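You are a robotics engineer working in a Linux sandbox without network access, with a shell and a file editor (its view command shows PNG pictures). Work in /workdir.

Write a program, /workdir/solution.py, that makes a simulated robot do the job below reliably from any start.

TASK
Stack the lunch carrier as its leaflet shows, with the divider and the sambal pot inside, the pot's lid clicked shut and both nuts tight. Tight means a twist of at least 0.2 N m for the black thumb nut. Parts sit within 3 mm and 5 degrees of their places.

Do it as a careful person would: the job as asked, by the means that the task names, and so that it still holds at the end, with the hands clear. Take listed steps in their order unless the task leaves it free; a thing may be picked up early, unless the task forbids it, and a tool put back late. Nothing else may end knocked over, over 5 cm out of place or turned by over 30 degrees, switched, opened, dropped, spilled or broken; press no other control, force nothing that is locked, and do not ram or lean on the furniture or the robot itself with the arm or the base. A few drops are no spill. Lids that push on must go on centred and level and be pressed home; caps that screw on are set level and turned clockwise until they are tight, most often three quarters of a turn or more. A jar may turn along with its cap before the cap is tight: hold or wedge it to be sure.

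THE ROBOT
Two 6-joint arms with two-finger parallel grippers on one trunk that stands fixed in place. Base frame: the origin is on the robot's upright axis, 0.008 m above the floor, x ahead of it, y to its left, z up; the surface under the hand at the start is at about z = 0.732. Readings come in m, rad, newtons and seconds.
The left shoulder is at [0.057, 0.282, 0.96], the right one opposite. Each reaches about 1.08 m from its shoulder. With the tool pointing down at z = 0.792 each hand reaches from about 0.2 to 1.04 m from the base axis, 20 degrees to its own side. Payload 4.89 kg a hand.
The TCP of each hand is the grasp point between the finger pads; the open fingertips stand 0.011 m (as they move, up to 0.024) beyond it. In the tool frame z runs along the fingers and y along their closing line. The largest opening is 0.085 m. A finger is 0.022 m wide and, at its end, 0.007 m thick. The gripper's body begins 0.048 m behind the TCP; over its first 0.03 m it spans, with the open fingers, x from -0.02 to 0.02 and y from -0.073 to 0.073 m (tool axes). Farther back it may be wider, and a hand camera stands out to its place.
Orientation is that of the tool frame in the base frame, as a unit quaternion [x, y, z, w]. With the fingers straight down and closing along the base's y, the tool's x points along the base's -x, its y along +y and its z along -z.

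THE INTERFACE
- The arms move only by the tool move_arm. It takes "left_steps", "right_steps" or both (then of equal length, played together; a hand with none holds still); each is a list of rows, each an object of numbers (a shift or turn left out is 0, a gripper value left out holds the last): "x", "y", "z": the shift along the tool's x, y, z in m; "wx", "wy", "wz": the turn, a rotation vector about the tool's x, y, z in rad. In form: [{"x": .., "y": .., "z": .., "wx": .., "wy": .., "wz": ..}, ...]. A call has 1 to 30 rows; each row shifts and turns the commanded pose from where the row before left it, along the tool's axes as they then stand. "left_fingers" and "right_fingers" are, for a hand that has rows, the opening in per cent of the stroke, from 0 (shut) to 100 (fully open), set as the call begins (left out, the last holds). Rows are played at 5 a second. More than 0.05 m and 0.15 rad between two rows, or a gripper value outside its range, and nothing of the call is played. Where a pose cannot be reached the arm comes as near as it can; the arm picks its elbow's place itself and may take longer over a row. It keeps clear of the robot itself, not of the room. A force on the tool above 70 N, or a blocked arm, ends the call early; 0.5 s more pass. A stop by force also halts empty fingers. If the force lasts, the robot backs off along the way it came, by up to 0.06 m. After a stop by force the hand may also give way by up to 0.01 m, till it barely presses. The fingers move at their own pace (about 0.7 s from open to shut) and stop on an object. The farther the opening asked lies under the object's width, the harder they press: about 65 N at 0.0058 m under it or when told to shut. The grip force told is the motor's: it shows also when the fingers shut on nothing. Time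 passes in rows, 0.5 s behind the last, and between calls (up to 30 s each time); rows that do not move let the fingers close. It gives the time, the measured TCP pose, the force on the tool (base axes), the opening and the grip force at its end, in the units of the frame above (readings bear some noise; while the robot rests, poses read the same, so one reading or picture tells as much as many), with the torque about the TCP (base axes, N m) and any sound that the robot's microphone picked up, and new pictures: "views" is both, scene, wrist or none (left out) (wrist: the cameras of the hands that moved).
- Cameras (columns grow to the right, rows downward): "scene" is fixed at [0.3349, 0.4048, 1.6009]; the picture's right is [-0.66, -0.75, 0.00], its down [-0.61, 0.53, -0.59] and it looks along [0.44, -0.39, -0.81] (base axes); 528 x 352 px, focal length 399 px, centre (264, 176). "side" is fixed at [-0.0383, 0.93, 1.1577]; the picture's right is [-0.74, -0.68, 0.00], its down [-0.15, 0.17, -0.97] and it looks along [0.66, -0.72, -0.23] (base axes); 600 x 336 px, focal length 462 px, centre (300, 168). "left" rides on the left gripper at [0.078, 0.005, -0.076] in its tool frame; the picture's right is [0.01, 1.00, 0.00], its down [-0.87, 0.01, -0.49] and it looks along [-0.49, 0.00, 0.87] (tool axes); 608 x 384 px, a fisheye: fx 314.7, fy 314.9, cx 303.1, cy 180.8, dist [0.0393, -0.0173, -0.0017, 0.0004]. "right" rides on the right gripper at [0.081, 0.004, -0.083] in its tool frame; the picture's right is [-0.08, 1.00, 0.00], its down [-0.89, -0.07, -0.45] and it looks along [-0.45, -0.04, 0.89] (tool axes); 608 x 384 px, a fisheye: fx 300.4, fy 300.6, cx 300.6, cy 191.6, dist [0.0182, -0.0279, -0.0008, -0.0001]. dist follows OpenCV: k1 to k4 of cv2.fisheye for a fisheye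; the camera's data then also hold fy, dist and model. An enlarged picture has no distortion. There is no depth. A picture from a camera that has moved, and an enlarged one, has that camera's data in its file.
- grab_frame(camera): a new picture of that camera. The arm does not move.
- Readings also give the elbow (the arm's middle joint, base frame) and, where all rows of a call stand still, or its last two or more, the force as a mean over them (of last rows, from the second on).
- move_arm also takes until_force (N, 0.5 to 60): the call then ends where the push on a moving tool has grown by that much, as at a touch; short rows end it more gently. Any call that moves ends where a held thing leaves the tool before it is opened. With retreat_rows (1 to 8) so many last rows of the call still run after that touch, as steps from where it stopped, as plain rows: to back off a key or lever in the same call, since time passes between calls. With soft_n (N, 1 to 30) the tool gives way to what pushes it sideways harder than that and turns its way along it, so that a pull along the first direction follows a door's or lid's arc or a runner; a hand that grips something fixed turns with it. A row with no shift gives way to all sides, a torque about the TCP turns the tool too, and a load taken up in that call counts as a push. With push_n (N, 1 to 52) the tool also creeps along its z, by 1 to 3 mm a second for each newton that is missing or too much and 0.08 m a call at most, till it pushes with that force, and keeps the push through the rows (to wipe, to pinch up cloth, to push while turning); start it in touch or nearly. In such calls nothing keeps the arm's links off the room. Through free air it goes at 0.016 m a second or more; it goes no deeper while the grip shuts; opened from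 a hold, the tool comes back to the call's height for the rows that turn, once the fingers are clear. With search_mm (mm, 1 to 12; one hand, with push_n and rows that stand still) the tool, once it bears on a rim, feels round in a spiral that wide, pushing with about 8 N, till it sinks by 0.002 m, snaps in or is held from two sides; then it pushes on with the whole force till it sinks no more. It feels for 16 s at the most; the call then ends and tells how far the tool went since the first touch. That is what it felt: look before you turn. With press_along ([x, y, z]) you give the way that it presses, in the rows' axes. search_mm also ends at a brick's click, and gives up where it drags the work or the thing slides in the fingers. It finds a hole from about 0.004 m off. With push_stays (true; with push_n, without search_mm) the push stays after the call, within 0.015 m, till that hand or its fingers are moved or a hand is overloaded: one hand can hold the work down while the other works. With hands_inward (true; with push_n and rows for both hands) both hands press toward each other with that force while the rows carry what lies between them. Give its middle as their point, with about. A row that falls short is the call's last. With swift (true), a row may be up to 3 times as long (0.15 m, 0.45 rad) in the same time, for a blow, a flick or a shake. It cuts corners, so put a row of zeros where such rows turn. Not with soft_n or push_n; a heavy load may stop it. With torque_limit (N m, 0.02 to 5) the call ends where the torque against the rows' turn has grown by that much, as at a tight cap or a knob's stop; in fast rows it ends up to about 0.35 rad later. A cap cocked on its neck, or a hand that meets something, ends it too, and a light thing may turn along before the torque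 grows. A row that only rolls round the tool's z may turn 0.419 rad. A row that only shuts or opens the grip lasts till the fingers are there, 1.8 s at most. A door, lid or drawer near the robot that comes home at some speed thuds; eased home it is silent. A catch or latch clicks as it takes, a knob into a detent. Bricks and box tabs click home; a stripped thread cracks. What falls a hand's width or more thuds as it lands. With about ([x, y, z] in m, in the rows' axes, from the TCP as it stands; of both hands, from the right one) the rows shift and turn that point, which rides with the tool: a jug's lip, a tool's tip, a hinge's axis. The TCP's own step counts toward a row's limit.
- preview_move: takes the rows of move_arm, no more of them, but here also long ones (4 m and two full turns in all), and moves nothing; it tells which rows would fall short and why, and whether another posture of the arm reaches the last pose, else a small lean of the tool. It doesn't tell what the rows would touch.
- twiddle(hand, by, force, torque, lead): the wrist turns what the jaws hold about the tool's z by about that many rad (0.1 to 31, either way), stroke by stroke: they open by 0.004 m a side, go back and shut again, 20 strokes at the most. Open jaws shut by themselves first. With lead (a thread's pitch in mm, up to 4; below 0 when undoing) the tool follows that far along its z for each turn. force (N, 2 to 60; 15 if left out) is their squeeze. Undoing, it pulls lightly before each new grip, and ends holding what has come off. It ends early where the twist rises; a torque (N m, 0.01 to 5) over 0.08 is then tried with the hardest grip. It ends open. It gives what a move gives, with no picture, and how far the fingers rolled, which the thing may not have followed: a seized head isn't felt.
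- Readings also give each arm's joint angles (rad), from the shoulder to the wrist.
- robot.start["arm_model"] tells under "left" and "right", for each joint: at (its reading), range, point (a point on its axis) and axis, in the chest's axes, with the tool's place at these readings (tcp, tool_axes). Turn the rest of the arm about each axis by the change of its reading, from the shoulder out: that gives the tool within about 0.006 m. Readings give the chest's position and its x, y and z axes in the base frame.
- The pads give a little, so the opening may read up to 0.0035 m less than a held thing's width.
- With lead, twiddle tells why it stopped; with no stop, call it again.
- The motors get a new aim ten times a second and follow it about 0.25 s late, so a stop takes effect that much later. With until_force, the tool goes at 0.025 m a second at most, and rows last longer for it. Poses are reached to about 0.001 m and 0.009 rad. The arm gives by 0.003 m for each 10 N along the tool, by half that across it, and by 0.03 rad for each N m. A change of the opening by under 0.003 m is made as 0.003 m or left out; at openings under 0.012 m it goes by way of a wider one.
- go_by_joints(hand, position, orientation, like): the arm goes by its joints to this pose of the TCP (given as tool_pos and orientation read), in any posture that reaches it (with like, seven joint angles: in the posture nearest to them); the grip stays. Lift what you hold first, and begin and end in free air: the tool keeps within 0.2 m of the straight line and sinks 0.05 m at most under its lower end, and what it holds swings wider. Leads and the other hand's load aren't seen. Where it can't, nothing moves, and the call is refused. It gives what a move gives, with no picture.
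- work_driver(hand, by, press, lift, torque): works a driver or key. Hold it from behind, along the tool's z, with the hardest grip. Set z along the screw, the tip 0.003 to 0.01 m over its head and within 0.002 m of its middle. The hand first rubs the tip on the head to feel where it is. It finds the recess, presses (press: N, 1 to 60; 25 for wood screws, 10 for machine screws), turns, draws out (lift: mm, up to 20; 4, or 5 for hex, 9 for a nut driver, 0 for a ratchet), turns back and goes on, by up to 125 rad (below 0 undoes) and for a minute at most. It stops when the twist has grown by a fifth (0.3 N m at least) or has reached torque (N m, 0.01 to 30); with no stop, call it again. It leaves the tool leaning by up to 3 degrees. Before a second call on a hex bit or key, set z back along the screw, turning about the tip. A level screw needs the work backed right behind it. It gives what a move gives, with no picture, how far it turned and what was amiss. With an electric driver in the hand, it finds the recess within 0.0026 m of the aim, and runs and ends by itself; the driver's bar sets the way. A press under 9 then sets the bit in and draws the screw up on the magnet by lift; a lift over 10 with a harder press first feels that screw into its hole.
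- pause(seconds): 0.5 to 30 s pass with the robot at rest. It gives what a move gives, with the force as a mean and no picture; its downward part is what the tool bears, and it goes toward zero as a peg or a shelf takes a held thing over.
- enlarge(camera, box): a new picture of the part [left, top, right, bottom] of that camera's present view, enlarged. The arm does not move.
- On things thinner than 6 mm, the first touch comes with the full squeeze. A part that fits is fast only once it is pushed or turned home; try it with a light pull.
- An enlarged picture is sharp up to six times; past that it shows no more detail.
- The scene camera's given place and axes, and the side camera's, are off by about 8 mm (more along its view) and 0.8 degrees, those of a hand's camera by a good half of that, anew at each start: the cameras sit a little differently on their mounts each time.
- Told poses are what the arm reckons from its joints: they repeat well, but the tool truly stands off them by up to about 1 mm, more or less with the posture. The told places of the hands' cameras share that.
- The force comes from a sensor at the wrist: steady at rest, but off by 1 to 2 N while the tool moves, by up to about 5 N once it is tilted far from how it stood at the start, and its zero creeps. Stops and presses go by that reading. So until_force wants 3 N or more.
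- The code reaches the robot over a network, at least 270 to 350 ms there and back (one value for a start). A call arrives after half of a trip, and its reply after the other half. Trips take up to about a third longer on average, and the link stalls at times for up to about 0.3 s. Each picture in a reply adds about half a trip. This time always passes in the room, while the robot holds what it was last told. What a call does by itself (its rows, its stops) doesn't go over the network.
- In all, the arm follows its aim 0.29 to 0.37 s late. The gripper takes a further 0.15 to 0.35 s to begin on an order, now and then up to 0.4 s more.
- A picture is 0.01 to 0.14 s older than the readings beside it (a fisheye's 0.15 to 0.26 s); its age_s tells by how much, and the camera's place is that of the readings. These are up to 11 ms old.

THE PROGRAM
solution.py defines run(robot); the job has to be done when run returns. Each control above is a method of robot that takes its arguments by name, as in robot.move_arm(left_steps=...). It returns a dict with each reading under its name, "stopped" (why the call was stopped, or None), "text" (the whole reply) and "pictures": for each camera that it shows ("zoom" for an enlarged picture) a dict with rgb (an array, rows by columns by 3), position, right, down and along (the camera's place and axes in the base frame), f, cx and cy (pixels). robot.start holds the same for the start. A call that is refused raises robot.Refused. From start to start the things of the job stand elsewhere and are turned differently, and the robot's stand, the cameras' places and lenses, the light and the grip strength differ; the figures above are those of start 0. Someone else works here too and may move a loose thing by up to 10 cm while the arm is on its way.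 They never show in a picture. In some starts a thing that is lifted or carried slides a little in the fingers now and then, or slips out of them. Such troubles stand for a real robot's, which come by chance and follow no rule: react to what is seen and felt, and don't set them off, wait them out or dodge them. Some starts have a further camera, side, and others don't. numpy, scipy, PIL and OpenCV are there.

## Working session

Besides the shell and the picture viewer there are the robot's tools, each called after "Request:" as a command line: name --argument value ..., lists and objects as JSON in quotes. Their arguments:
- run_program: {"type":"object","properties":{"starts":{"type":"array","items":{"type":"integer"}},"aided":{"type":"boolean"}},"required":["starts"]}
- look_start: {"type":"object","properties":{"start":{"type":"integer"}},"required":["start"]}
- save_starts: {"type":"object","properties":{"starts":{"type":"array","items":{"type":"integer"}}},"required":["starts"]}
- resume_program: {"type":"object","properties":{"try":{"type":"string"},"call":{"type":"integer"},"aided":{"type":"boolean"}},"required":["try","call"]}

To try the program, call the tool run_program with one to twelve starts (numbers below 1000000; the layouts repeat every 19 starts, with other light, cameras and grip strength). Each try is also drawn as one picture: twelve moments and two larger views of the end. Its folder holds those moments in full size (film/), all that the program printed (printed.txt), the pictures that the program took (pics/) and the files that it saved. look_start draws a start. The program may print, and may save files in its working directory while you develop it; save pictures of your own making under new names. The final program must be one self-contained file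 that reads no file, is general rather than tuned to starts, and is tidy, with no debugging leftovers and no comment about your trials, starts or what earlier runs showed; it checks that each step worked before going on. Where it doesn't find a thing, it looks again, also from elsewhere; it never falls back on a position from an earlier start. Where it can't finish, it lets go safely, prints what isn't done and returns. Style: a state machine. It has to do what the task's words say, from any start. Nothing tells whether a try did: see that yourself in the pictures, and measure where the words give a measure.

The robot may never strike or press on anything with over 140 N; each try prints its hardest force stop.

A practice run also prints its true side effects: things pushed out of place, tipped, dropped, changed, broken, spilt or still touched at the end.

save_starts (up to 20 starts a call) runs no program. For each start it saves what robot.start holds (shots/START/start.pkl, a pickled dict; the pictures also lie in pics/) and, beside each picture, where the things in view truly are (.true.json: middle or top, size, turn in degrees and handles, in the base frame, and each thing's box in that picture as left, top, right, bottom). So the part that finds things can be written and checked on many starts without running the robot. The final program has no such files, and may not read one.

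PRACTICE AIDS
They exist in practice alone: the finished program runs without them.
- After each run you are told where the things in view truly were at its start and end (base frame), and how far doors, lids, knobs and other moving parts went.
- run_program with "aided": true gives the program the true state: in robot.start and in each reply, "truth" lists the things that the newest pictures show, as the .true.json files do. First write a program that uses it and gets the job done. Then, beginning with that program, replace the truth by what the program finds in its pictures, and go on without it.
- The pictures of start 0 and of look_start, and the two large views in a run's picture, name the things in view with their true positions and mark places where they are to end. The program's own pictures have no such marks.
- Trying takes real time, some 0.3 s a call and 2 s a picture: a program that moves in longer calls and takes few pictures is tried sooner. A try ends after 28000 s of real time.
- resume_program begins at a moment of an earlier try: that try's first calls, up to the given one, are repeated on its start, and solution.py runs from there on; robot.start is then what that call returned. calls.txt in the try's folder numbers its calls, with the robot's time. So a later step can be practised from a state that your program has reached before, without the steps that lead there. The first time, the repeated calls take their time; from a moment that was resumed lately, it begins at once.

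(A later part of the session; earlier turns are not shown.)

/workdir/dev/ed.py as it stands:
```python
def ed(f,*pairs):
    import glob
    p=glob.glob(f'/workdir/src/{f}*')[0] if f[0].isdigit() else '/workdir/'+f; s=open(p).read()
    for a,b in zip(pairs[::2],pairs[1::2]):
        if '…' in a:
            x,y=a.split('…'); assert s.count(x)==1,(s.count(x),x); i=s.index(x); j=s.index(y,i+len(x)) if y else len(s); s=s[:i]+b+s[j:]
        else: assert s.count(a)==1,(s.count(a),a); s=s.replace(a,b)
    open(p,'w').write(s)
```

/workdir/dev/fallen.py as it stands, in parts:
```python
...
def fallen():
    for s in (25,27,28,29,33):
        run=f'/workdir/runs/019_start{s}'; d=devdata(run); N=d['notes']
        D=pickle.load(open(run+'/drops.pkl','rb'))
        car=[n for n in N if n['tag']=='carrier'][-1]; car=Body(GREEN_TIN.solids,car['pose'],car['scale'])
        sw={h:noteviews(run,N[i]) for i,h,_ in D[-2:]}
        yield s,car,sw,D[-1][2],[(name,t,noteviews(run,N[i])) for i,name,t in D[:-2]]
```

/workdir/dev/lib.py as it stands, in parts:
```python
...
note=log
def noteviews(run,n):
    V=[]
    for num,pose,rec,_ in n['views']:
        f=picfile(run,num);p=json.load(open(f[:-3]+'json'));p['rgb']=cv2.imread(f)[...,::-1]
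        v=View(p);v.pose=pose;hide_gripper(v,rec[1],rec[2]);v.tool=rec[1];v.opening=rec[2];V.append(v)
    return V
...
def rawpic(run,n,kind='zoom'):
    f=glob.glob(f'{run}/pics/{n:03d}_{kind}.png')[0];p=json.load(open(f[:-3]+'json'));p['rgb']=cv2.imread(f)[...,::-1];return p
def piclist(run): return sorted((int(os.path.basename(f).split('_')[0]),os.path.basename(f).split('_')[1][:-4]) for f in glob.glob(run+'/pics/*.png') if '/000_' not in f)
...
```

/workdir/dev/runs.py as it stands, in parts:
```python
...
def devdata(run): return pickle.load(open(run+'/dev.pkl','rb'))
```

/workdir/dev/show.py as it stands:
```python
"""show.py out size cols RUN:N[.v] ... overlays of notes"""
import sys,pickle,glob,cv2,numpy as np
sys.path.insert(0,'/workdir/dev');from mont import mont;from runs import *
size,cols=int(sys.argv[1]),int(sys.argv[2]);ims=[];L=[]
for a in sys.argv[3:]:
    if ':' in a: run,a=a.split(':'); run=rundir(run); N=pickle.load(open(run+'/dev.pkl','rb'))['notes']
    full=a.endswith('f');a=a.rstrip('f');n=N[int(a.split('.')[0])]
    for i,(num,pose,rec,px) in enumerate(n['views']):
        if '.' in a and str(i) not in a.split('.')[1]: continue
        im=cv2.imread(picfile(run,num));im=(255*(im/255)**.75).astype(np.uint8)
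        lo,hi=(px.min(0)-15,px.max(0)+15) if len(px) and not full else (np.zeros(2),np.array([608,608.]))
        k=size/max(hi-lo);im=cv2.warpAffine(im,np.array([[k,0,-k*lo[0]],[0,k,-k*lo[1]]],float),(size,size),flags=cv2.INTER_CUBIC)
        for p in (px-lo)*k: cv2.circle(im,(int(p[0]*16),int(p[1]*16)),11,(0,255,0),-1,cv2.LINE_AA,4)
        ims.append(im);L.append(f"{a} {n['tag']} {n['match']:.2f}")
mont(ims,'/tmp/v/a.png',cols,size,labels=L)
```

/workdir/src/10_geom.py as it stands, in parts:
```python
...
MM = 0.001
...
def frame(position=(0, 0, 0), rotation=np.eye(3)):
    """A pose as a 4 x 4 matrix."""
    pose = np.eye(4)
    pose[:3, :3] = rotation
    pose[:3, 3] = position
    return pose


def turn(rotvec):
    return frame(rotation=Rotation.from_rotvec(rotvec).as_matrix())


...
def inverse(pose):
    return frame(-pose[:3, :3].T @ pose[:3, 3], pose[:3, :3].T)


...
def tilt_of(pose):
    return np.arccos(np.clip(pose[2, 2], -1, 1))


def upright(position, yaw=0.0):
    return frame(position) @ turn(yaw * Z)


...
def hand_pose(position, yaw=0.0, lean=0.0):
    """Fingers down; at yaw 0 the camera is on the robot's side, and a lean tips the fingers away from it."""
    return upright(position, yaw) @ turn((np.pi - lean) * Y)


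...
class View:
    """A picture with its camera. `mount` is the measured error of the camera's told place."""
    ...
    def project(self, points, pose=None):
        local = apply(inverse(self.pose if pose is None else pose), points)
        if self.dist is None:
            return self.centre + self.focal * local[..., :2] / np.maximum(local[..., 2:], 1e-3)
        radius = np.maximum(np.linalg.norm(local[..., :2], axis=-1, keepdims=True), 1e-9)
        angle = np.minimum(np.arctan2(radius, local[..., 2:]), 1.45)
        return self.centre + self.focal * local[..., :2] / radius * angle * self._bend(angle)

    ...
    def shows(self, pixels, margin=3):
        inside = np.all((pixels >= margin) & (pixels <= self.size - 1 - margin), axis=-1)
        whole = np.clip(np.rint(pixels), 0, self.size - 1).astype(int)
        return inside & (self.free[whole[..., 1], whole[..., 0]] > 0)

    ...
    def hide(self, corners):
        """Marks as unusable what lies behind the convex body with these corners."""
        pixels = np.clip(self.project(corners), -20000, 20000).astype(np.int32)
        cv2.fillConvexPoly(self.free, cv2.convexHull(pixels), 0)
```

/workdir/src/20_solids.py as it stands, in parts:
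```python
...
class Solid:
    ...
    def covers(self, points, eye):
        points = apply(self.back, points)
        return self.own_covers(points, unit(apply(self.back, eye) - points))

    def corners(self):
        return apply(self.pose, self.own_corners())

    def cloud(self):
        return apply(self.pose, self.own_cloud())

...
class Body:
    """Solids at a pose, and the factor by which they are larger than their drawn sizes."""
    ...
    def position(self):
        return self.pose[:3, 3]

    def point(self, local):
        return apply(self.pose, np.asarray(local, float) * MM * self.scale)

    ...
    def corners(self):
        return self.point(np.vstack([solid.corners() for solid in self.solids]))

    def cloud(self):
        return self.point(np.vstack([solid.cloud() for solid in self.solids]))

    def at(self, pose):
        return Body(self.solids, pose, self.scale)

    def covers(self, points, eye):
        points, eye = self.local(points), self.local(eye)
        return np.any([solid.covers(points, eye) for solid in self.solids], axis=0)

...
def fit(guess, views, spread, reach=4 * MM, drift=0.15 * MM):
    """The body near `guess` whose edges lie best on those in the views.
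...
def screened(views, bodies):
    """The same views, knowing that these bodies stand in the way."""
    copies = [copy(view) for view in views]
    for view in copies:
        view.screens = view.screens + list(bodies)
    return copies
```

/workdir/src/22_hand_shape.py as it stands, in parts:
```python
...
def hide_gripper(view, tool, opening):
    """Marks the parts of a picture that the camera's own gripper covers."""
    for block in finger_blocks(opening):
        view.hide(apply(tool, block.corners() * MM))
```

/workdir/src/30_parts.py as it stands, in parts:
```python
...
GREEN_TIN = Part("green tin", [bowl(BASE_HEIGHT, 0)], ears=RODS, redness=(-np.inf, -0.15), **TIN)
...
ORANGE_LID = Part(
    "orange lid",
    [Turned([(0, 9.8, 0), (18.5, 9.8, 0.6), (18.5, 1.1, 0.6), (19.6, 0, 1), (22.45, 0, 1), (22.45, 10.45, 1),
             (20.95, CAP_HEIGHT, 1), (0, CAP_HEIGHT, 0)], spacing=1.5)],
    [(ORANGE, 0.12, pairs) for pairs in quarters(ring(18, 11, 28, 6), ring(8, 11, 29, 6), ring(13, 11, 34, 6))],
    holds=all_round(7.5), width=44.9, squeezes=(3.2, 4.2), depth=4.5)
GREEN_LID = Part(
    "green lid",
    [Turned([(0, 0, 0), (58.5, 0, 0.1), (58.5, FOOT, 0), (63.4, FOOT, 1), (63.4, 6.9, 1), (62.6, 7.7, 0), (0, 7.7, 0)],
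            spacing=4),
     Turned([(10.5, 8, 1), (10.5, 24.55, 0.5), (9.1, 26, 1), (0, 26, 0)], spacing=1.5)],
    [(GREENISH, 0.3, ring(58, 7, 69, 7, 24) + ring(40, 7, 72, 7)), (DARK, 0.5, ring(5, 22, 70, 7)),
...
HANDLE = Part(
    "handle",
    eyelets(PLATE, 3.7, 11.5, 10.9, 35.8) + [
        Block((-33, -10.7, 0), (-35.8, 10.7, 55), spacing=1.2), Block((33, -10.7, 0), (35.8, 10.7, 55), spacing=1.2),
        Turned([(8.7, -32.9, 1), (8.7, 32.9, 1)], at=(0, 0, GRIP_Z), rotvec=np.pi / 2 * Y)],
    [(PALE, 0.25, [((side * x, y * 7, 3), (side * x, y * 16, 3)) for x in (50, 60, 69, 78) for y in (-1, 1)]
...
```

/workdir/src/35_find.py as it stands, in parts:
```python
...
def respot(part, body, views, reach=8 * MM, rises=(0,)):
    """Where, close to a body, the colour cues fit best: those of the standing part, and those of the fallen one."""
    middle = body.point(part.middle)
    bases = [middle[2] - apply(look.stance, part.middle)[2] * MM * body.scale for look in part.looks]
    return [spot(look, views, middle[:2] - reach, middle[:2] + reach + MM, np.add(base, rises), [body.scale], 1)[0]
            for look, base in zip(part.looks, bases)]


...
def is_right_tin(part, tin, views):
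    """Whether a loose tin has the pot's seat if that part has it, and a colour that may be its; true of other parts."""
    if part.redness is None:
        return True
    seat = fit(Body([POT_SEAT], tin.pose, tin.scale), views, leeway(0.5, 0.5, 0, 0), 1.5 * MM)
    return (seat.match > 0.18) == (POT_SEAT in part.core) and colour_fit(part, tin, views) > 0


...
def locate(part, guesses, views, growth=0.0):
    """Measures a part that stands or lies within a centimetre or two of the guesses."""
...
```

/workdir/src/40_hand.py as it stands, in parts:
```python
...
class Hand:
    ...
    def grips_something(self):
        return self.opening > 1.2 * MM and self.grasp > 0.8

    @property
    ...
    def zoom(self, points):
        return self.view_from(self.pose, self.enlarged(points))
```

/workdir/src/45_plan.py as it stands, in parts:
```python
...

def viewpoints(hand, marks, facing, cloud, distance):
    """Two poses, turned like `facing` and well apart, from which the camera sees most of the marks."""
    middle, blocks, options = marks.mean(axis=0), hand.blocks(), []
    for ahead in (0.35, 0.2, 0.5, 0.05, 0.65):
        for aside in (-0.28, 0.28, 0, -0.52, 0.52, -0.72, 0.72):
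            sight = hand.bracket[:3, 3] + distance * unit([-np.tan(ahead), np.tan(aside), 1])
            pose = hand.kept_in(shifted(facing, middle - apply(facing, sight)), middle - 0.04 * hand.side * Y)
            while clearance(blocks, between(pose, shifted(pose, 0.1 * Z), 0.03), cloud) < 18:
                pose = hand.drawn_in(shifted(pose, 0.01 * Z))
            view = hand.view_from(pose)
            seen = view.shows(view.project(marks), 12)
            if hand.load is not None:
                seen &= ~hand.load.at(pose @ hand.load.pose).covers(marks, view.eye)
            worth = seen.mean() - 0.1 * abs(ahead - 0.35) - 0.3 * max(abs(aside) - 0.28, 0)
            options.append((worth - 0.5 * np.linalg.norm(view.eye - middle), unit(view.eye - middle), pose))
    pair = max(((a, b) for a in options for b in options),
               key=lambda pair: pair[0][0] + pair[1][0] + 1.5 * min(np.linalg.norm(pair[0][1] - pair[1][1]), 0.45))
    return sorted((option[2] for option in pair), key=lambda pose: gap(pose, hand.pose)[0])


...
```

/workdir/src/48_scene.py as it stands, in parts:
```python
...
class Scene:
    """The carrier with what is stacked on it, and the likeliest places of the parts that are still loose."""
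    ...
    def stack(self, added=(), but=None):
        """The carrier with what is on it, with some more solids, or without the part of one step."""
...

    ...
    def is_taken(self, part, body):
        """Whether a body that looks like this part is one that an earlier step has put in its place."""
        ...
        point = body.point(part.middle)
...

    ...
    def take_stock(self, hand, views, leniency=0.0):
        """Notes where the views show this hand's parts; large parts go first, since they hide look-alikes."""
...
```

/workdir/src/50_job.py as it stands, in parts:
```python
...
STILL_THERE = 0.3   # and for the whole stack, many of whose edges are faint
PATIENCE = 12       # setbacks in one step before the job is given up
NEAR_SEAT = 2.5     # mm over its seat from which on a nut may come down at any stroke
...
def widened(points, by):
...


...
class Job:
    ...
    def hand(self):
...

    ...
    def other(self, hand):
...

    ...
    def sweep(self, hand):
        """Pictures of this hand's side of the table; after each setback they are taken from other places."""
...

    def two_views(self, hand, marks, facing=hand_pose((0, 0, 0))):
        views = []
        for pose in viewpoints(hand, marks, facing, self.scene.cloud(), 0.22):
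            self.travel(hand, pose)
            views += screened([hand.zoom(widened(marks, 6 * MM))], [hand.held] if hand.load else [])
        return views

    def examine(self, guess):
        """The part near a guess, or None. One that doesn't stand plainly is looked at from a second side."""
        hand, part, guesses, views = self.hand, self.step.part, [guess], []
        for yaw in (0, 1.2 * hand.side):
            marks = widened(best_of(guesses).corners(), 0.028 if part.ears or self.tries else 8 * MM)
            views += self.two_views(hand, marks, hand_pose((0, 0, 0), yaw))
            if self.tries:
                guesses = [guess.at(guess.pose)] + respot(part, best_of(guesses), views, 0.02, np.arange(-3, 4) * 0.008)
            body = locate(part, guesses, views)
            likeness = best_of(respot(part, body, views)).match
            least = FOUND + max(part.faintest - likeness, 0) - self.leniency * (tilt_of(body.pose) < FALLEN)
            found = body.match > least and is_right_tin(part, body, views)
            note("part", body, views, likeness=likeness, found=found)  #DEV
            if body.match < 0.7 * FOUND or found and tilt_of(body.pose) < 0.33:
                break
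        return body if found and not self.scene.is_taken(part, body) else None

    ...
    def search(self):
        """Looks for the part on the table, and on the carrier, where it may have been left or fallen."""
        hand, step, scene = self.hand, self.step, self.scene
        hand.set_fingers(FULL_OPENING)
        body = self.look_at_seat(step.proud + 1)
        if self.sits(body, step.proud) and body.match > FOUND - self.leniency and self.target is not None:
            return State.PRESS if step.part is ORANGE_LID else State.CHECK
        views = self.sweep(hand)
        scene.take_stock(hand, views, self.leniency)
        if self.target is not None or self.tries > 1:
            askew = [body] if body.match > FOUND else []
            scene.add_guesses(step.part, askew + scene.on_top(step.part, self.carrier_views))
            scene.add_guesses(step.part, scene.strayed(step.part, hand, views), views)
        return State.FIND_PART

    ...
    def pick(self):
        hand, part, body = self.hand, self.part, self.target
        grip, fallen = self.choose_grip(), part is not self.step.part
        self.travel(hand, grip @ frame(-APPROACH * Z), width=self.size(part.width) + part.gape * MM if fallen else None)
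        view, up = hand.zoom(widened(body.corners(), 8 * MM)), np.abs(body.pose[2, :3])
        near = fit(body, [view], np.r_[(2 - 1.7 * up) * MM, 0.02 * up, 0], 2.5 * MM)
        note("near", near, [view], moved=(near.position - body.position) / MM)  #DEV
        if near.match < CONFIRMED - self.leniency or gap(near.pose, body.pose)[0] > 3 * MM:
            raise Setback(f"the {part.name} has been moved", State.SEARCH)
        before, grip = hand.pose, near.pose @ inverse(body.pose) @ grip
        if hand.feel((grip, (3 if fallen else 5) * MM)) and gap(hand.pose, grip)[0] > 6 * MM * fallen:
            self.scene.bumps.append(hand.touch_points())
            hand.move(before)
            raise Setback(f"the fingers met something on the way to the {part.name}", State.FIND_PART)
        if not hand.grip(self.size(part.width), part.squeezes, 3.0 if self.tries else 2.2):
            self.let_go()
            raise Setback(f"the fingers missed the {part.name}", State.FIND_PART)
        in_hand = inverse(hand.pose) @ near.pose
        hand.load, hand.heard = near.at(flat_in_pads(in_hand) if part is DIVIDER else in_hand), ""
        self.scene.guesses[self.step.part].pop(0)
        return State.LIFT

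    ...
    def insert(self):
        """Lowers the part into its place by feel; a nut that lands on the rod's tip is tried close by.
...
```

```bash
cd /workdir; . dev/env; awk "/FELL handle/{f=1} f" runs/028_start27/log.txt | grep "part m\|stock handle" | sed 's/likeness/l/; s/found/f/; s/  */ /g' | cut -c1-150 | head -8; python dev/show.py 330 4 28_25:47f 28_25:49f 28_27:41f; sed -n 140,258p src/20_solids.py
```

```text
[614 1659s] stock handle [([0.85, -0.142, 0.755], 0.46), ([0.87, -0.216, 0.755], 0.44), ([0.786, -0.312, 0.755], 0.43), ([0.734, -0.326, 0.755], 0.42)
[619 1676s] N144 part m 0.26 [ 868.19 -151.84 779.06] yaw 99.73 tilt 28.20 l=0.43 f=False
[623 1694s] N145 part m 0.19 [ 876.84 -215.94 747.47] yaw 106.27 tilt 16.39 l=0.49 f=False
[627 1712s] N146 part m 0.26 [ 786.77 -312.82 753.41] yaw 16.09 tilt 9.62 l=0.17 f=False
[631 1729s] N147 part m 0.23 [ 748.99 -349.28 753.93] yaw 15.59 tilt 41.82 l=0.28 f=False
[635 1746s] N148 part m 0.24 [ 844.76 -323.28 752.6 ] yaw 16.14 tilt 42.72 l=0.20 f=False
[639 1763s] N149 part m 0.36 [758.91 -74.53 770. ] yaw -162.73 tilt 101.91 l=0.27 f=False
[652 1798s] stock handle [([0.762, 0.216, 0.745], 0.34), ([0.868, -0.212, 0.755], 0.34), ([0.832, -0.09, 0.745], 0.33), ([0.846, -0.132, 0.755], 0.32)
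    def corners(self):
        return self.point(np.vstack([solid.corners() for solid in self.solids]))

    def cloud(self):
        return self.point(np.vstack([solid.cloud() for solid in self.solids]))

    def at(self, pose):
        return Body(self.solids, pose, self.scale)

    def covers(self, points, eye):
        points, eye = self.local(points), self.local(eye)
        return np.any([solid.covers(points, eye) for solid in self.solids], axis=0)

    def outline(self, view):
        """The edges that a view can see: points in space, their pixels, normals in the picture and weights."""
        rows = np.vstack([solid.edges(self.local(view.eye)) for solid in self.solids])
        points = self.point(rows[:, :3])
        pixels = view.project(points)
        seen = view.shows(pixels)
        for body in [self] + view.screens:
            seen &= ~body.covers(points, view.eye)
        along = unit(view.project(self.point(rows[:, :3] + 0.1 * rows[:, 3:6])) - pixels)
        return points[seen], pixels[seen], (along[:, ::-1] * [1, -1])[seen], rows[seen, 6]


# ---------------------------------------------------------------- fitting solids to pictures

def edge_marks(view, pixels, normals, reach, keep=5):
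    """The strongest colour edges within `reach` pixels along each normal: their offsets and strengths."""
    step = max(0.75, reach / 22)
    offsets = np.arange(-np.ceil(reach / step) - 2, np.ceil(reach / step) + 3) * step
    line = pixels[:, None] + offsets[:, None] * normals[:, None]
    along = (normals[:, ::-1] * [1, -1])[:, None]
    colours = np.mean([view.sample(line + k * along) for k in (-2.4, -1.2, 0, 1.2, 2.4)], axis=0)
    change = np.linalg.norm(colours[:, 2:] - colours[:, :-2], axis=2) / (0.4 + colours[:, 1:-1, 0] / 80)
    left, middle, right = change[:, :-2], change[:, 1:-1], change[:, 2:]
    peak = np.where((middle > left) & (middle >= right) & view.shows(line[:, 2:-2], 1), middle, 0)
    place = offsets[2:-2] + step * np.clip((right - left) / (2 * (2 * middle - left - right) + 1e-9), -0.5, 0.5)
    best = np.argsort(-peak, axis=1)[:, :keep]
    peak = np.maximum(np.take_along_axis(peak, best, 1) - 1.0, 0)
    return np.take_along_axis(place, best, 1), peak / (peak + 4.0)


def edge_equations(body, views, reach):
    """Per edge point: how it moves with the pose, the scale and each view's drift, and the edges near it (m)."""
    slopes, offsets, strengths, weights, grain = [], [], [], [], []
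    for index, view in enumerate(views):
        points, pixels, normals, weight = body.outline(view)
        if len(points) < 8:
            continue
        push = np.column_stack([np.sum((view.project(points + 1e-4 * axis) - pixels) * normals, axis=1) / 1e-4
                                for axis in body.pose[:3, :3].T])
        pixel = 1 / np.linalg.norm(push, axis=1)
        push, lever = unit(push), apply(inverse(body.pose), points)
        drift = np.zeros((len(points), 2 * len(views)))
        drift[:, 2 * index:2 * index + 2] = normals
        offset, strength = edge_marks(view, pixels, normals, max(reach / np.median(pixel), 3))
        slopes.append(np.column_stack([push, np.cross(lever, push), np.sum(lever * push, axis=1), drift]))
        offsets.append(offset * pixel[:, None])
        strengths.append(strength)
        weights.append(weight)
        grain.append(pixel)
    return [np.concatenate(rows) for rows in (slopes, offsets, strengths, weights, grain)] if slopes else None


def fit(guess, views, spread, reach=4 * MM, drift=0.15 * MM):
    """The body near `guess` whose edges lie best on those in the views.

    `spread` tells how far it may be expected to shift, turn (its own axes) and grow; `match` of the result is
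    the share of its edges that were found, `evidence` their amount."""
    body = guess.at(guess.pose)
    stiffness = 1 / (np.r_[spread, np.full(2 * len(views), drift)] + 1e-7) ** 2
    state = np.zeros(len(stiffness))
    for width in np.geomspace(reach, 0.7 * MM, 4):
        equations = edge_equations(body, views, width + 0.5 * MM)
        if equations is None:
            body.match = 0.0
            break
        slopes, offsets, strengths, weights, grain = equations
        finest = np.maximum(0.5 * grain, 0.15 * MM)
        move = np.r_[np.zeros(7), state[7:]]
        state[7:] = 0
        for share in (0.7, 0.6, 0.5, 0.4, 0.33, 0.27, 0.22):
            blur = np.maximum(share * width, finest)
            pull = strengths * np.exp(-0.5 * ((offsets - (slopes @ move)[:, None]) / blur[:, None]) ** 2)
            total = pull.sum(axis=1) + 1e-9
            trust = weights * total / (total + 0.3) / (2 * blur) ** 2
            move = np.linalg.solve((slopes.T * trust) @ slopes + np.diag(stiffness),
                                   (slopes.T * trust) @ (np.sum(pull * offsets, axis=1) / total) - stiffness * state)
        state += move
        body.pose, body.scale = body.pose @ twist(move), body.scale * (1 + move[6])
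        near = np.exp(-0.5 * ((offsets - (slopes @ move)[:, None]) / (1.5 * finest[:, None])) ** 2)
        body.match = np.average(np.max(near * np.minimum(2 * strengths, 1), axis=1), weights=weights)
        body.evidence = body.match * weights.sum()
    return body


def leeway(shift, rise, tilt, yaw, growth=0.0):
    """A `spread` for fit: shift and rise in mm, tilt and yaw in rad."""
    return np.array([shift * MM, shift * MM, rise * MM, tilt, tilt, yaw, growth])


def best_of(bodies):
    return max(bodies, key=lambda body: body.match)


def polish(body, views, spread, hop=1.3 * MM):
    """Fits from several places close by, since parallel edges can be taken for each other."""
    hops = [np.zeros(3)] + [sign * hop * axis for axis in (X, Y, 1.5 * Z) for sign in (-1, 1)]
    return best_of(fit(body.at(body.pose @ frame(by)), views, spread, 1.15 * hop, 0.25 * MM)
                   for by in hops if np.all(np.abs(by) <= 2 * spread[:3]))


def screened(views, bodies):
    """The same views, knowing that these bodies stand in the way."""
    copies = [copy(view) for view in views]
    for view in copies:
        view.screens = view.screens + list(bodies)
    return copies
```

View /tmp/v/a.png

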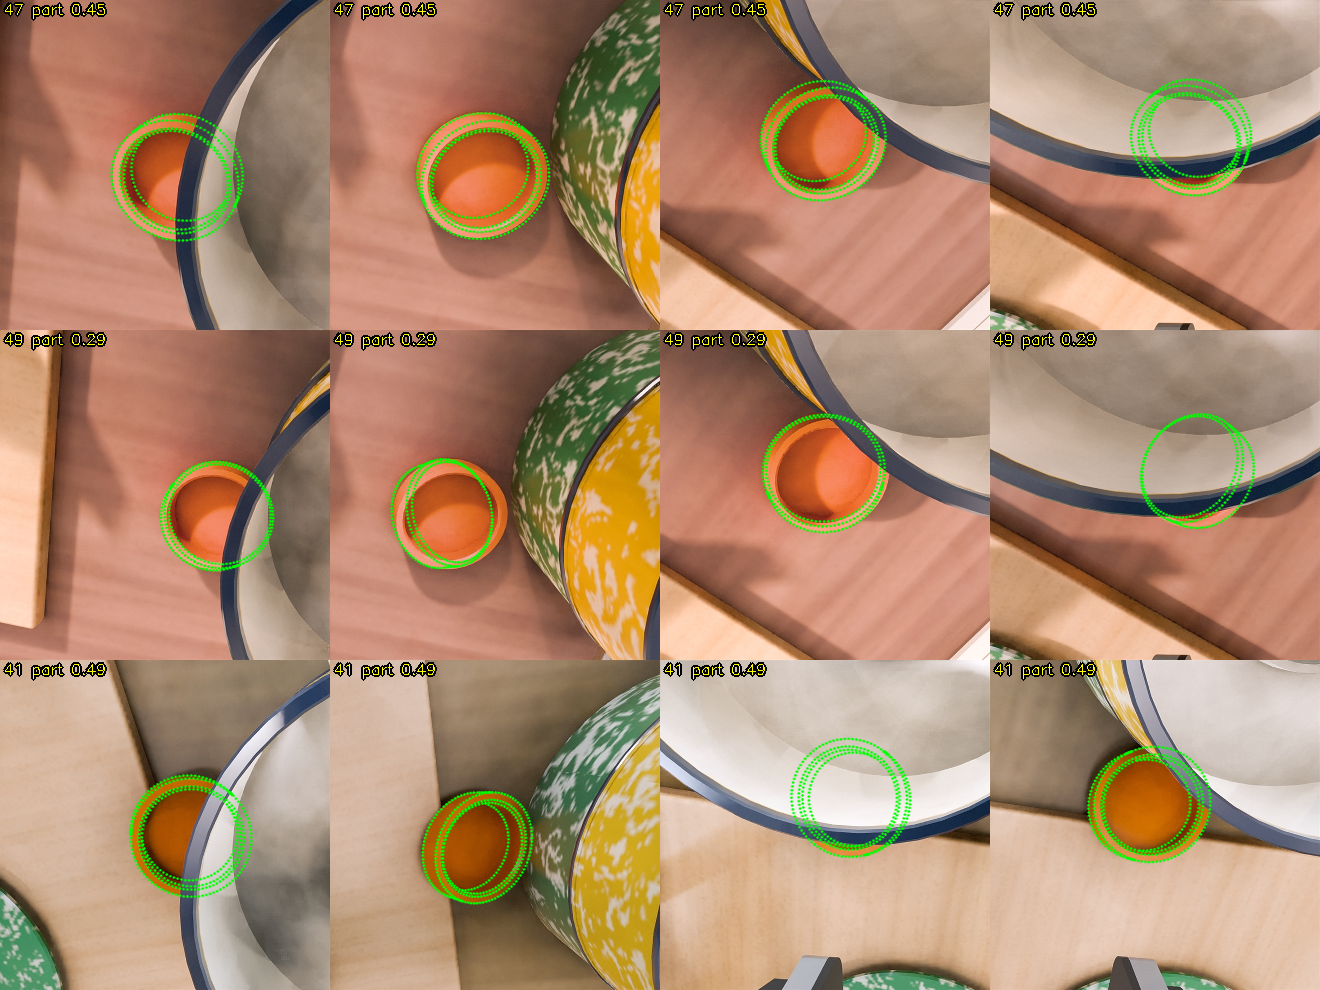

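```bash
cd /workdir; . dev/env; for s in 29 157; do echo "== $s"; W=190 dev/lg 28 $s 'FELL handle' '= CARRY handle' 'FELL|part m|grip |load m|SETBACK|left the tool|heard' | head -24; done
```

```text
== 29
[273 580s] FELL handle [0.83 -0.16 0.9] [([0.909 -0.126 0.758] 90)]
[273 580s] SETBACK FORCED handle
[291 624s] N76 part m 0.68 [886.61 -112.22 757.63] yaw 58.61 tilt 89.88 likeness=0.89 found=True
[295 637s] N77 part m 0.65 [886.71 -112.19 758.24] yaw 58.61 tilt 90.93 likeness=0.88 found=True
[295 637s] grip 4.10 [-0.55 0. 0.49 -0.03 0.76 1.59]
[301 663s] N79 load m 0.71 [886.66 -113.03 802.69] yaw 58.68 tilt 91.24 d=[-0.03 0.53 -0.05 -1.29 4.15 -1.5]
[301 663s] SETBACK the handle has to be righted
[310 687s] N80 part m 0.68 [495.19 -30.27 751.72] yaw 21.56 tilt 90.00 likeness=0.86 found=True
[314 700s] N81 part m 0.70 [495.12 -30.13 751.7] yaw 21.64 tilt 90.00 likeness=0.85 found=True
[314 700s] grip 0.50 [-1.19 -1.05 0.5 -0.04 0.74 0.]
[320 725s] N83 load m 0.72 [494.87 -30.63 795.87] yaw 21.65 tilt 89.51 d=[0.27 -0.09 0.22 -2.87 -6.7 0.3]
[320 725s] SETBACK the handle has to be righted
[321 732s] . {right: 21} [490.6 -44.7 839.3] F[0.3 0.2 -0.4] T[0.01 0.03 0.02] o55.4 g1.4 {stopped: stopped in row 21 (right hand): the held thing left the tool; the commanded pose is now th
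[321 732s] SETBACK the right arm was stopped in row 21 (right hand): the held thing left the tool; the commanded pose is now the measured one
[330 749s] N84 part m 0.22 [471.95 -41.96 752.28] yaw 88.94 tilt 90.00 likeness=0.23 found=False
[330 749s] SETBACK the handle isnt where it was seen
[348 806s] N87 part m 0.67 [474.73 -42. 751.58] yaw -91.11 tilt 90.00 likeness=0.90 found=True
[352 819s] N88 part m 0.65 [475.01 -41.97 751.46] yaw -91.11 tilt 90.00 likeness=0.86 found=True
[352 819s] grip 0.41 [-0.02 0.53 0.5 -0.24 0.74 0.05]
[358 846s] N90 load m 0.88 [475.21 -41.69 796.91] yaw -91.16 tilt 90.36 d=[0.3 0.55 0.33 -0.62 -6.21 1.42]
[358 846s] SETBACK the handle has to be righted
[367 866s] N91 part m 0.78 [497.36 -241.88 741.8] yaw 89.33 tilt 0.00 likeness=0.78 found=True
[367 866s] grip 0.20 [1.56 0. 0.5 -0.24 0.74 0.]
[373 885s] N93 load m 0.79 [497.62 -241.53 786.61] yaw 89.25 tilt 0.28 d=[0.12 -0.6 0.36 1.21 -4.83 1.03]
== 157
[539 1376s] FELL handle [0.7 -0.16 0.92] [([0.708 -0.106 0.749] 90)]
[539 1376s] SETBACK FORCED handle
[557 1414s] N123 part m 0.68 [689.82 -128.87 750.66] yaw 141.36 tilt 91.53 likeness=0.66 found=True
[561 1427s] N124 part m 0.67 [690.45 -128.36 750.14] yaw 141.51 tilt 89.86 likeness=0.78 found=True
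[561 1427s] grip 4.13 [0.9 0. 0.49 0.07 0.75 1.57]
[567 1454s] N126 load m 0.70 [689.9 -129.28 795.84] yaw 141.26 tilt 91.65 d=[-0.49 -0.69 0.72 1.94 32.14 5.73]
[567 1454s] SETBACK the handle has to be righted
[568 1457s] . {right: 17} [629.2 -40. 807.3] F[0.0 -0.2 -0.4] T[0.02 -0.01 -0.01] o31.9 g1.9 {stopped: stopped in row 7 (right hand): the held thing left the tool; the commanded pose is now 
[568 1457s] SETBACK the right arm was stopped in row 7 (right hand): the held thing left the tool; the commanded pose is now the measured one
[577 1476s] N127 part m 0.03 [545.14 43.42 762.65] yaw -61.48 tilt 90.00 likeness=0.10 found=False
[577 1476s] SETBACK the handle isnt where it was seen
[595 1529s] N130 part m 0.27 [838.84 99.08 785.87] yaw 47.81 tilt 47.98 likeness=0.29 found=False
[599 1548s] N131 part m 0.12 [856.18 152.68 731.01] yaw 174.75 tilt 0.00 likeness=0.29 found=False
[603 1566s] N132 part m 0.39 [928.75 300.87 698.03] yaw 91.46 tilt 34.97 likeness=0.15 found=False
[607 1585s] N133 part m 0.24 [917.7 275.24 717.74] yaw 98.25 tilt 32.93 likeness=0.15 found=False
[611 1616s] N134 part m 0.64 [628.8 -93.56 751.96] yaw 122.31 tilt 95.08 likeness=0.64 found=True
[615 1629s] N135 part m 0.64 [629.26 -92.74 752.58] yaw 122.12 tilt 96.32 likeness=0.75 found=True
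[615 1629s] grip 4.10 [0.55 0. 0.49 0.07 0.75 1.68]
[621 1655s] N137 load m 0.73 [628.69 -93.52 797.32] yaw 122.02 tilt 96.08 d=[-0.24 -0.51 0.23 1.34 -2.23 1.62]
[621 1655s] SETBACK the handle has to be righted
[630 1676s] N138 part m 0.67 [493.27 70.97 743.27] yaw 21.03 tilt 90.00 likeness=0.94 found=True
[634 1688s] N139 part m 0.67 [493.48 71.34 743.23] yaw 21.08 tilt 90.00 likeness=0.93 found=True
[634 1688s] grip 0.50 [-1.2 -1.05 0.5 0.06 0.73 0.]
[640 1711s] N141 load m 0.73 [493.8 71.23 788.53] yaw 21.26 tilt 89.61 d=[0.06 0.39 0.35 -1.27 -6.46 0.29]
```

```bash
cd /workdir; . dev/env; W=150 dev/lg 28 29 '^.314 ' '^.322 ' ' \. '; W=150 dev/lg 28 157 '^.561 ' '^.569 ' ' \. ';  W=150 dev/lg 28 157 '^.636 ' '^.645 ' ' \. '; python dev/show.py 400 4 28_29:83f 28_157:126f 28_157:141f 28_29:90f
```

```text
[315 716s] . {right: 11 f: 88.47} [529.2 -116.1 781.7] F[-0.7 0.0 -2.1] T[0.24 0.15 -0.04] o75.2 g0.2 
[317 721s] . {right: 15 until_force: 4.0} [515.7 -81.3 760.3] F[-1.0 -0.4 -2.1] T[0.28 0.12 -0.09] o75.2 g0.0 
[318 723s] . {right: 1 f: 0.0} [515.9 -81.3 760.4] F[-1.8 -0.3 1.7] T[0.24 0.14 -0.09] o66.7 g29.4 
[319 725s] . {right: 7} [515.3 -80.9 805.1] F[-0.6 -0.7 -3.0] T[0.29 0.17 -0.08] o66.7 g29.4 
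[321 732s] . {right: 21} [490.6 -44.7 839.3] F[0.3 0.2 -0.4] T[0.01 0.03 0.02] o55.4 g1.4 {stopped: stopped in row 21 (right hand): the held thing lef
[322 734s] . {right: 3} [490.5 -44.5 839.5] F[0.4 0.4 0.2] T[-0.01 0.09 0.01] o0.0 g24.0 
[562 1444s] . {right: 24 f: 99.55} [720.9 -90.7 806.3] F[-0.7 -0.1 0.6] T[0.0 -0.11 -0.01] o84.7 g0.0 
[564 1449s] . {right: 16 until_force: 4.0} [719.8 -91.5 761.2] F[-1.0 0.0 0.8] T[-0.02 -0.14 -0.01] o84.7 g0.1 
[565 1451s] . {right: 1 f: 0.0} [719.8 -91.5 761.7] F[-0.8 0.1 0.5] T[-0.02 -0.19 0.0] o77.1 g55.7 
[566 1454s] . {right: 7} [719.8 -91.6 806.5] F[-0.5 -0.4 -0.9] T[0.05 -0.09 -0.03] o77.1 g55.6 
[568 1457s] . {right: 17} [629.2 -40. 807.3] F[0.0 -0.2 -0.4] T[0.02 -0.01 -0.01] o31.9 g1.9 {stopped: stopped in row 7 (right hand): the held thing l
[569 1460s] . {right: 11} [511.3 28.3 807.9] F[-0.4 -0.7 0.5] T[0.09 -0.06 -0.02] o0.0 g45.5 
[637 1707s] . {right: 15 until_force: 4.0} [514.3 17.3 747.8] F[0.3 3.0 0.2] T[-0.22 -0.07 0.2] o85.1 g0.1 
[638 1709s] . {right: 1 f: 0.0} [514.6 17.2 747.9] F[-0.1 2.5 0.4] T[-0.22 -0.09 0.2] o76.0 g55.4 
[639 1711s] . {right: 7} [514.5 17.4 794.] F[-0.1 3.4 -1.0] T[-0.25 -0.08 0.14] o76.0 g55.6 
[641 1718s] . {right: 22} [494.6 55.6 833.3] F[-2.1 -2.1 -1.4] T[0.26 -0.26 0.13] o76.0 g55.1 
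[642 1722s] . {right: 17 until_force: 4.0} [495.6 55.9 789.5] F[-1.5 -1.6 0.0] T[0.4 -0.29 0.12] o76.0 g56.1 {stopped: "stopped in row 17 (right hand)
[643 1724s] . {right: 1 f: 97.2} [495.6 55.9 789.4] F[-1.8 -1.9 -0.5] T[0.23 -0.23 0.13] o83.2 g0.0 
[644 1725s] . {right: 3} [484.9 56.4 807.7] F[-2.1 -1.5 -0.8] T[0.2 -0.31 0.09] o83.2 g0.0 
[645 1727s] . {right: 1 f: 39.27} [484.5 56.9 810.6] F[-2.1 -0.3 4.4] T[0.35 -0.31 0.12] o33.6 g1.4 
```

View /tmp/v/a.png

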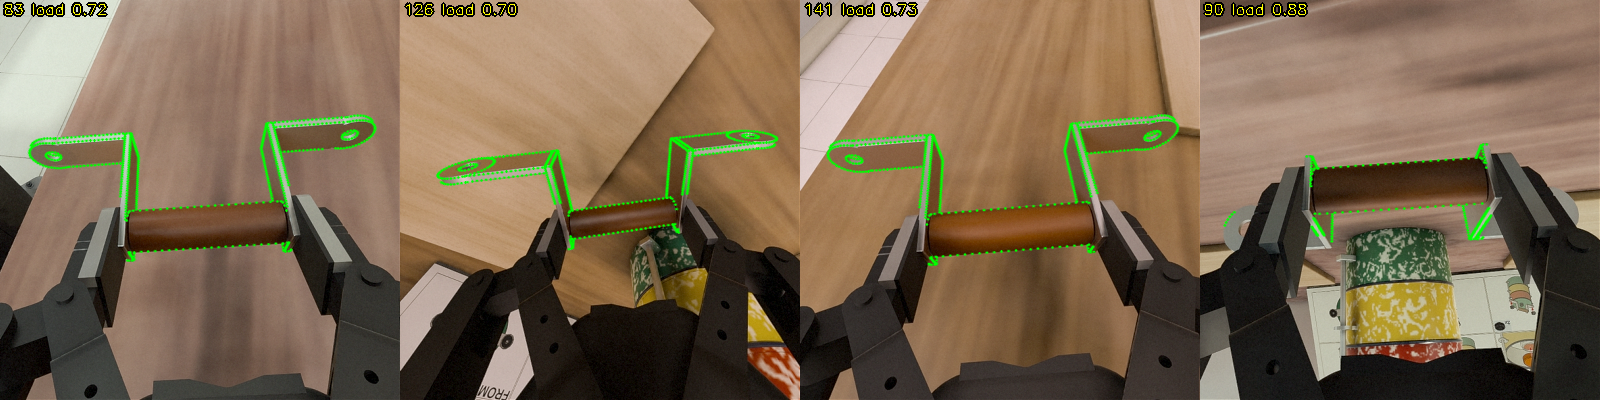

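```bash
cd /workdir; . dev/env; python - <<'E'
import sys; sys.path.insert(0,'dev')
from ed import ed
ed('45','def viewpoints(hand, marks, facing, cloud, distance):','def viewpoints(hand, marks, facing, cloud, screens, distance=0.22):',
'''from which the camera sees most of the marks."""''','''from which most of the marks are seen past the screens."""''',
'''            if hand.load is not None:
                seen &= ~hand.load.at(pose @ hand.load.pose).covers(marks, view.eye)
''','''            for body in screens + ([hand.load.at(pose @ hand.load.pose)] if hand.load else []):
                seen &= ~body.covers(marks, view.eye)
''')
ed('50','''    def two_views(self, hand, marks, facing=hand_pose((0, 0, 0))):
        views = []
        for pose in viewpoints(hand, marks, facing, self.scene.cloud(), 0.22):
''','''    def two_views(self, hand, marks, facing, screens=()):
        views = []
        for pose in viewpoints(hand, marks, facing, self.scene.cloud(), list(screens)):
''',
'''[hand.held] if hand.load else [])
        return views
''','''[hand.held] if hand.load else [])
        return screened(views, screens)
''',
'views += self.two_views(hand, marks, hand_pose((0, 0, 0), yaw))','views += self.two_views(hand, marks, hand_pose((0, 0, 0), yaw), [self.scene.stack()])',
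'found = body.match > least and is_right_tin(part, body, views)','found = body.match > least and share_shown(body, views) > 0.45 and is_right_tin(part, body, views)',
'likeness=likeness, found=found)','likeness=likeness, shown=share_shown(body, views), found=found)',
'''        view, up = hand.zoom(widened(body.corners(), 8 * MM)), np.abs(body.pose[2, :3])
        near = fit(body, [view], np.r_[(2 - 1.7 * up) * MM, 0.02 * up, 0], 2.5 * MM)
        note("near", near, [view], ''','''        views, up = screened([hand.zoom(widened(body.corners(), 8 * MM))], [self.scene.stack()]), abs(body.pose[2, :3])
        near = fit(body, views, np.r_[(2 - 1.7 * up) * MM, 0.02 * up, 0], 2.5 * MM)
        note("near", near, views, ''',
'PATIENCE = 12 ','PATIENCE = 16 ',
'''        """Looks for the part on the table, and on the carrier, where it may have been left or fallen."""
''','''        """Looks for the part on the table, and on the carrier, where it may have been left or fallen.

        Every other time, the other hand looks behind the carrier as well."""
''',
'''        views = self.sweep(hand)
        scene.take_stock(hand, views, self.leniency)
''','''        both = self.tries > 1 and self.tries % 2 == 0
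        views = (self.sweep(self.other(hand)) if both else []) + self.sweep(hand)
        for view in views * both:
            view.hide(scene.stack().cloud())
        scene.take_stock(hand, views, self.leniency)
''')
ed('40','''        return self.opening > 1.2 * MM and self.grasp > 0.8
''','''        return self.opening > 1.2 * MM and self.grasp > 0.8 and "left the tool" not in str(self.reply.get("stopped"))
''')
open('src/20_solids.py','a').write('''

def share_shown(body, views):
    """How much of a body's outline the screens leave to be seen."""
    behind = np.concatenate([np.any([screen.covers(body.corners(), view.eye) for screen in view.screens], axis=0)
                             for view in views])
    return 1 - behind.mean()
'''.replace("a body's outline","a body"))
E
grep -n "def hide" -A10 src/10_geom.py; grep -n "def covers" -A14 src/20_solids.py | head -50
cat > /tmp/o1.py <<'E'
from lib import *
for s,ns,part in ((25,(46,47,48,49,50,51),ORANGE_LID),(27,(39,40,41,45),ORANGE_LID),(27,(149,),HANDLE),(23,(89,),GREEN_LID),(157,(130,),HANDLE)):
    run=f'runs/028_start{s}';D=devdata(run)
    for i in ns:
        n=D['notes'][i];S=[v for k,v in sorted(D['states'].items()) if k<=n['call']][-1]
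        sc=Scene();sc.carrier=Body(GREEN_TIN.solids,*S['carrier'][:2]);sc.done=sc.to_do[:[x.part for x in sc.to_do].index(part)]
        V=screened(noteviews(run,n),[sc.stack()]);g=Body(part.solids,n['pose'],n['scale']);t=time.time()
        b=locate(part,respot(part,g,V,.02,np.arange(-3,4)*.008),V)
        print(s,i,'was %.2f now %.2f shown %.2f tilt %.0f'%(n['match'],b.match,share_shown(b,V),np.degrees(tilt_of(b.pose))),b.point(part.middle)/MM,sc.is_taken(part,b),'%.0fs'%(time.time()-t),flush=True)
E
python /tmp/o1.py
```

```text
180:    def hide(self, corners):
181-        """Marks as unusable what lies behind the convex body with these corners."""
182-        pixels = np.clip(self.project(corners), -20000, 20000).astype(np.int32)
183-        cv2.fillConvexPoly(self.free, cv2.convexHull(pixels), 0)
184-
23:    def covers(self, points, eye):
24-        points = apply(self.back, points)
25-        return self.own_covers(points, unit(apply(self.back, eye) - points))
26-
27-    def corners(self):
28-        return apply(self.pose, self.own_corners())
29-
30-    def cloud(self):
31-        return apply(self.pose, self.own_cloud())
32-
33-    def moved(self, by):
34-        solid = copy(self)
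35-        solid.pose = shifted(self.pose, by)
36-        solid.back = inverse(solid.pose)
37-        return solid
--
149:    def covers(self, points, eye):
150-        points, eye = self.local(points), self.local(eye)
151-        return np.any([solid.covers(points, eye) for solid in self.solids], axis=0)
152-
153-    def outline(self, view):
154-        """The edges that a view can see: points in space, their pixels, normals in the picture and weights."""
155-        rows = np.vstack([solid.edges(self.local(view.eye)) for solid in self.solids])
156-        points = self.point(rows[:, :3])
157-        pixels = view.project(points)
158-        seen = view.shows(pixels)
159-        for body in [self] + view.screens:
160-            seen &= ~body.covers(points, view.eye)
161-        along = unit(view.project(self.point(rows[:, :3] + 0.1 * rows[:, 3:6])) - pixels)
162-        return points[seen], pixels[seen], (along[:, ::-1] * [1, -1])[seen], rows[seen, 6]
163-
25 46 was 0.54 now 0.68 shown 0.77 tilt 180 [ 802.51 -150.02  757.4 ] False 5s
25 47 was 0.45 now 0.67 shown 0.65 tilt 180 [ 802.72 -149.81  757.31] False 16s
25 48 was 0.58 now 0.69 shown 0.80 tilt 180 [ 802.37 -149.89  757.25] False 5s
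25 49 was 0.29 now 0.66 shown 0.63 tilt 180 [ 802.59 -149.74  757.25] False 16s
25 50 was 0.52 now 0.90 shown 0.27 tilt 0 [783.87 -60.04 809.16] False 5s
25 51 was 0.47 now 0.83 shown 0.02 tilt 0 [784.55 -60.25 808.8 ] False 9s
27 39 was 0.36 now 0.76 shown 0.77 tilt 161 [735.3  -51.84 758.27] False 5s
27 40 was 0.59 now 0.75 shown 0.77 tilt 161 [735.52 -51.73 758.41] False 5s
27 41 was 0.49 now 0.74 shown 0.62 tilt 161 [735.56 -51.55 758.34] False 10s
27 45 was 0.55 now 0.84 shown 0.09 tilt 8 [726.95  26.7  800.05] False 5s
27 149 was 0.36 now 0.59 shown 0.50 tilt 99 [750.95 -51.71 767.72] False 25s
23 89 was 0.21 now 0.08 shown 0.50 tilt 0 [716.71  37.36 739.37] False 8s
157 130 was 0.27 now 0.38 shown 0.35 tilt 115 [804.45 101.76 830.89] False 24s
```

```bash
cd /workdir; . dev/env; sed -i 's/share_shown(body, views) > 0.45/share_shown(body, views) > 0.5/' src/50_job.py; cat > dev/lids.py <<'E'
from lib import *
def lids():
    for s,c,yaw in ((23,(.897,-.268,.758),-27),(26,(.785,.116,.749),119)):
        run=f'runs/028_start{s}';D=devdata(run);S=list(D['states'].values())[-1];car=Body(GREEN_TIN.solids,*S['carrier'][:2]);H=S['hands']['right']
        L=[n for n,k in piclist(run) if k=='right'][-32:];SW=[]
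        for i in range(0,32,4):
            V=[View(rawpic(run,n,'right'),H['mount']) for n in L[i:i+4]]
            for v in V: hide_gripper(v,v.told@inverse(H['bracket']),.0855)
            SW.append(V)
        yield s,car,Body(GREEN_LID.solids,upright(c,np.radians(yaw))@turn(np.pi*X)@frame(-13*MM*car.scale*Z),car.scale),SW
E
cat > /tmp/g1.py <<'E'
from lids import *
ims=[]
for s,car,b,SW in lids():
    V=[v for W in SW for v in W];V.sort(key=lambda v:np.linalg.norm(v.eye-b.position)-.3*v.shows(v.project(b.corners())).mean())
    for v in (V[0],V[9]):
        ims.append(cv2.resize(cv2.getRectSubPix(v.rgb[...,::-1].copy(),(200,200),tuple(map(float,v.project(b.position[None])[0]))),(400,400),interpolation=cv2.INTER_CUBIC))
cv2.imwrite('/tmp/v/a.png',np.hstack(ims))
E
python /tmp/g1.py; cat src/22_hand_shape.py | sed -n 1,45p; W=130 dev/lg 28 23 '= PICK green' '= INSPECT green' ' \. '
```

```text
# ---------------------------------------------------------------- the gripper's shape (tool axes)

FULL_OPENING = 0.0855


def fingertip(opening):
    """How far the fingertips stand beyond the TCP at this opening."""
    return np.sqrt(0.05715 ** 2 - (opening / 2 - 0.0055) ** 2) - 0.0324


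def wrist_of(pose):
    return apply(pose, -0.242 * Z)


def open_pads():
    """The pads of the open gripper, with the edges that its own camera sees."""
    tip, solids = fingertip(FULL_OPENING) / MM, []
    heel = tip - 37.5
    for side in (-1, 1):
        face, seam, back = side * (FULL_OPENING / 2 / MM + np.array([0, 1.37, 6.6]))
        lines = [((x, y, heel + 1), (x, y, tip - 6), 1) for x, y in ((11, seam), (11, back), (-11, face))]
        lines += [((-6, face, tip), (6, face, tip), 2), ((11, seam, heel), (11, back, heel), 3),
                  ((9.58, seam, tip - 1.42), (9.58, back, tip - 1.42), 3)]
        solids.append(Block((-11, face, heel), (11, back, tip - 8), lines=lines, spacing=1.0))
    return solids


def finger_blocks(opening):
    tip, face = fingertip(opening) / MM, opening / 2 / MM
    blocks = [Block((-22, -45, -48), (22, 45, -70))]
    for side in (-1, 1):
        blocks += [Block((-11.8, side * (face - 0.6), tip + 0.6), (11.8, side * (face + 8.5), tip - 40)),
                   Block((-10, side * (face + 7), tip - 8), (10, side * (face + 17), tip - 40)),
                   Block((-15, side * (face + 1), tip - 37), (17, side * (face + 26), tip - 50)),
                   Block((-20, side * min(face, 18), tip - 46), (21, side * max(face + 34, 45), -65))]
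    return blocks


def hand_blocks(opening, camera):
    """Boxes round the fingers, the knuckles, the wrist, and the camera at this pose with its stalk."""
    return finger_blocks(opening) + [
        Block((-20, -73, -48), (20, 73, -115)), Block((-40, -42, -70), (40, 42, -240)),
        Block((-17, -17, 3), (17, 17, -32), at=camera[:3, 3] / MM, rotvec=rotvec_of(camera)),
[295 656s] . {right: 7} [834.4 -179.7 826.1] F[-0.4 0.3 -0.1] T[-0.02 -0.08 0.0] o36.7 g0.0 
[297 660s] . {right: 9 until_force: 4.0} [832.6 -179.5 781.] F[-0.6 -0.1 0.3] T[0.01 -0.11 0.01] o36.7 g0.1 
[298 662s] . {right: 1 f: 0.0} [832.7 -179.6 780.9] F[-0.2 -0.5 0.8] T[-0.04 -0.08 0.02] o22.3 g95.5 
[299 664s] . {right: 7} [832.7 -179.5 825.8] F[-0.1 0.2 -2.4] T[-0.03 -0.02 -0.02] o22.3 g95.8 
```

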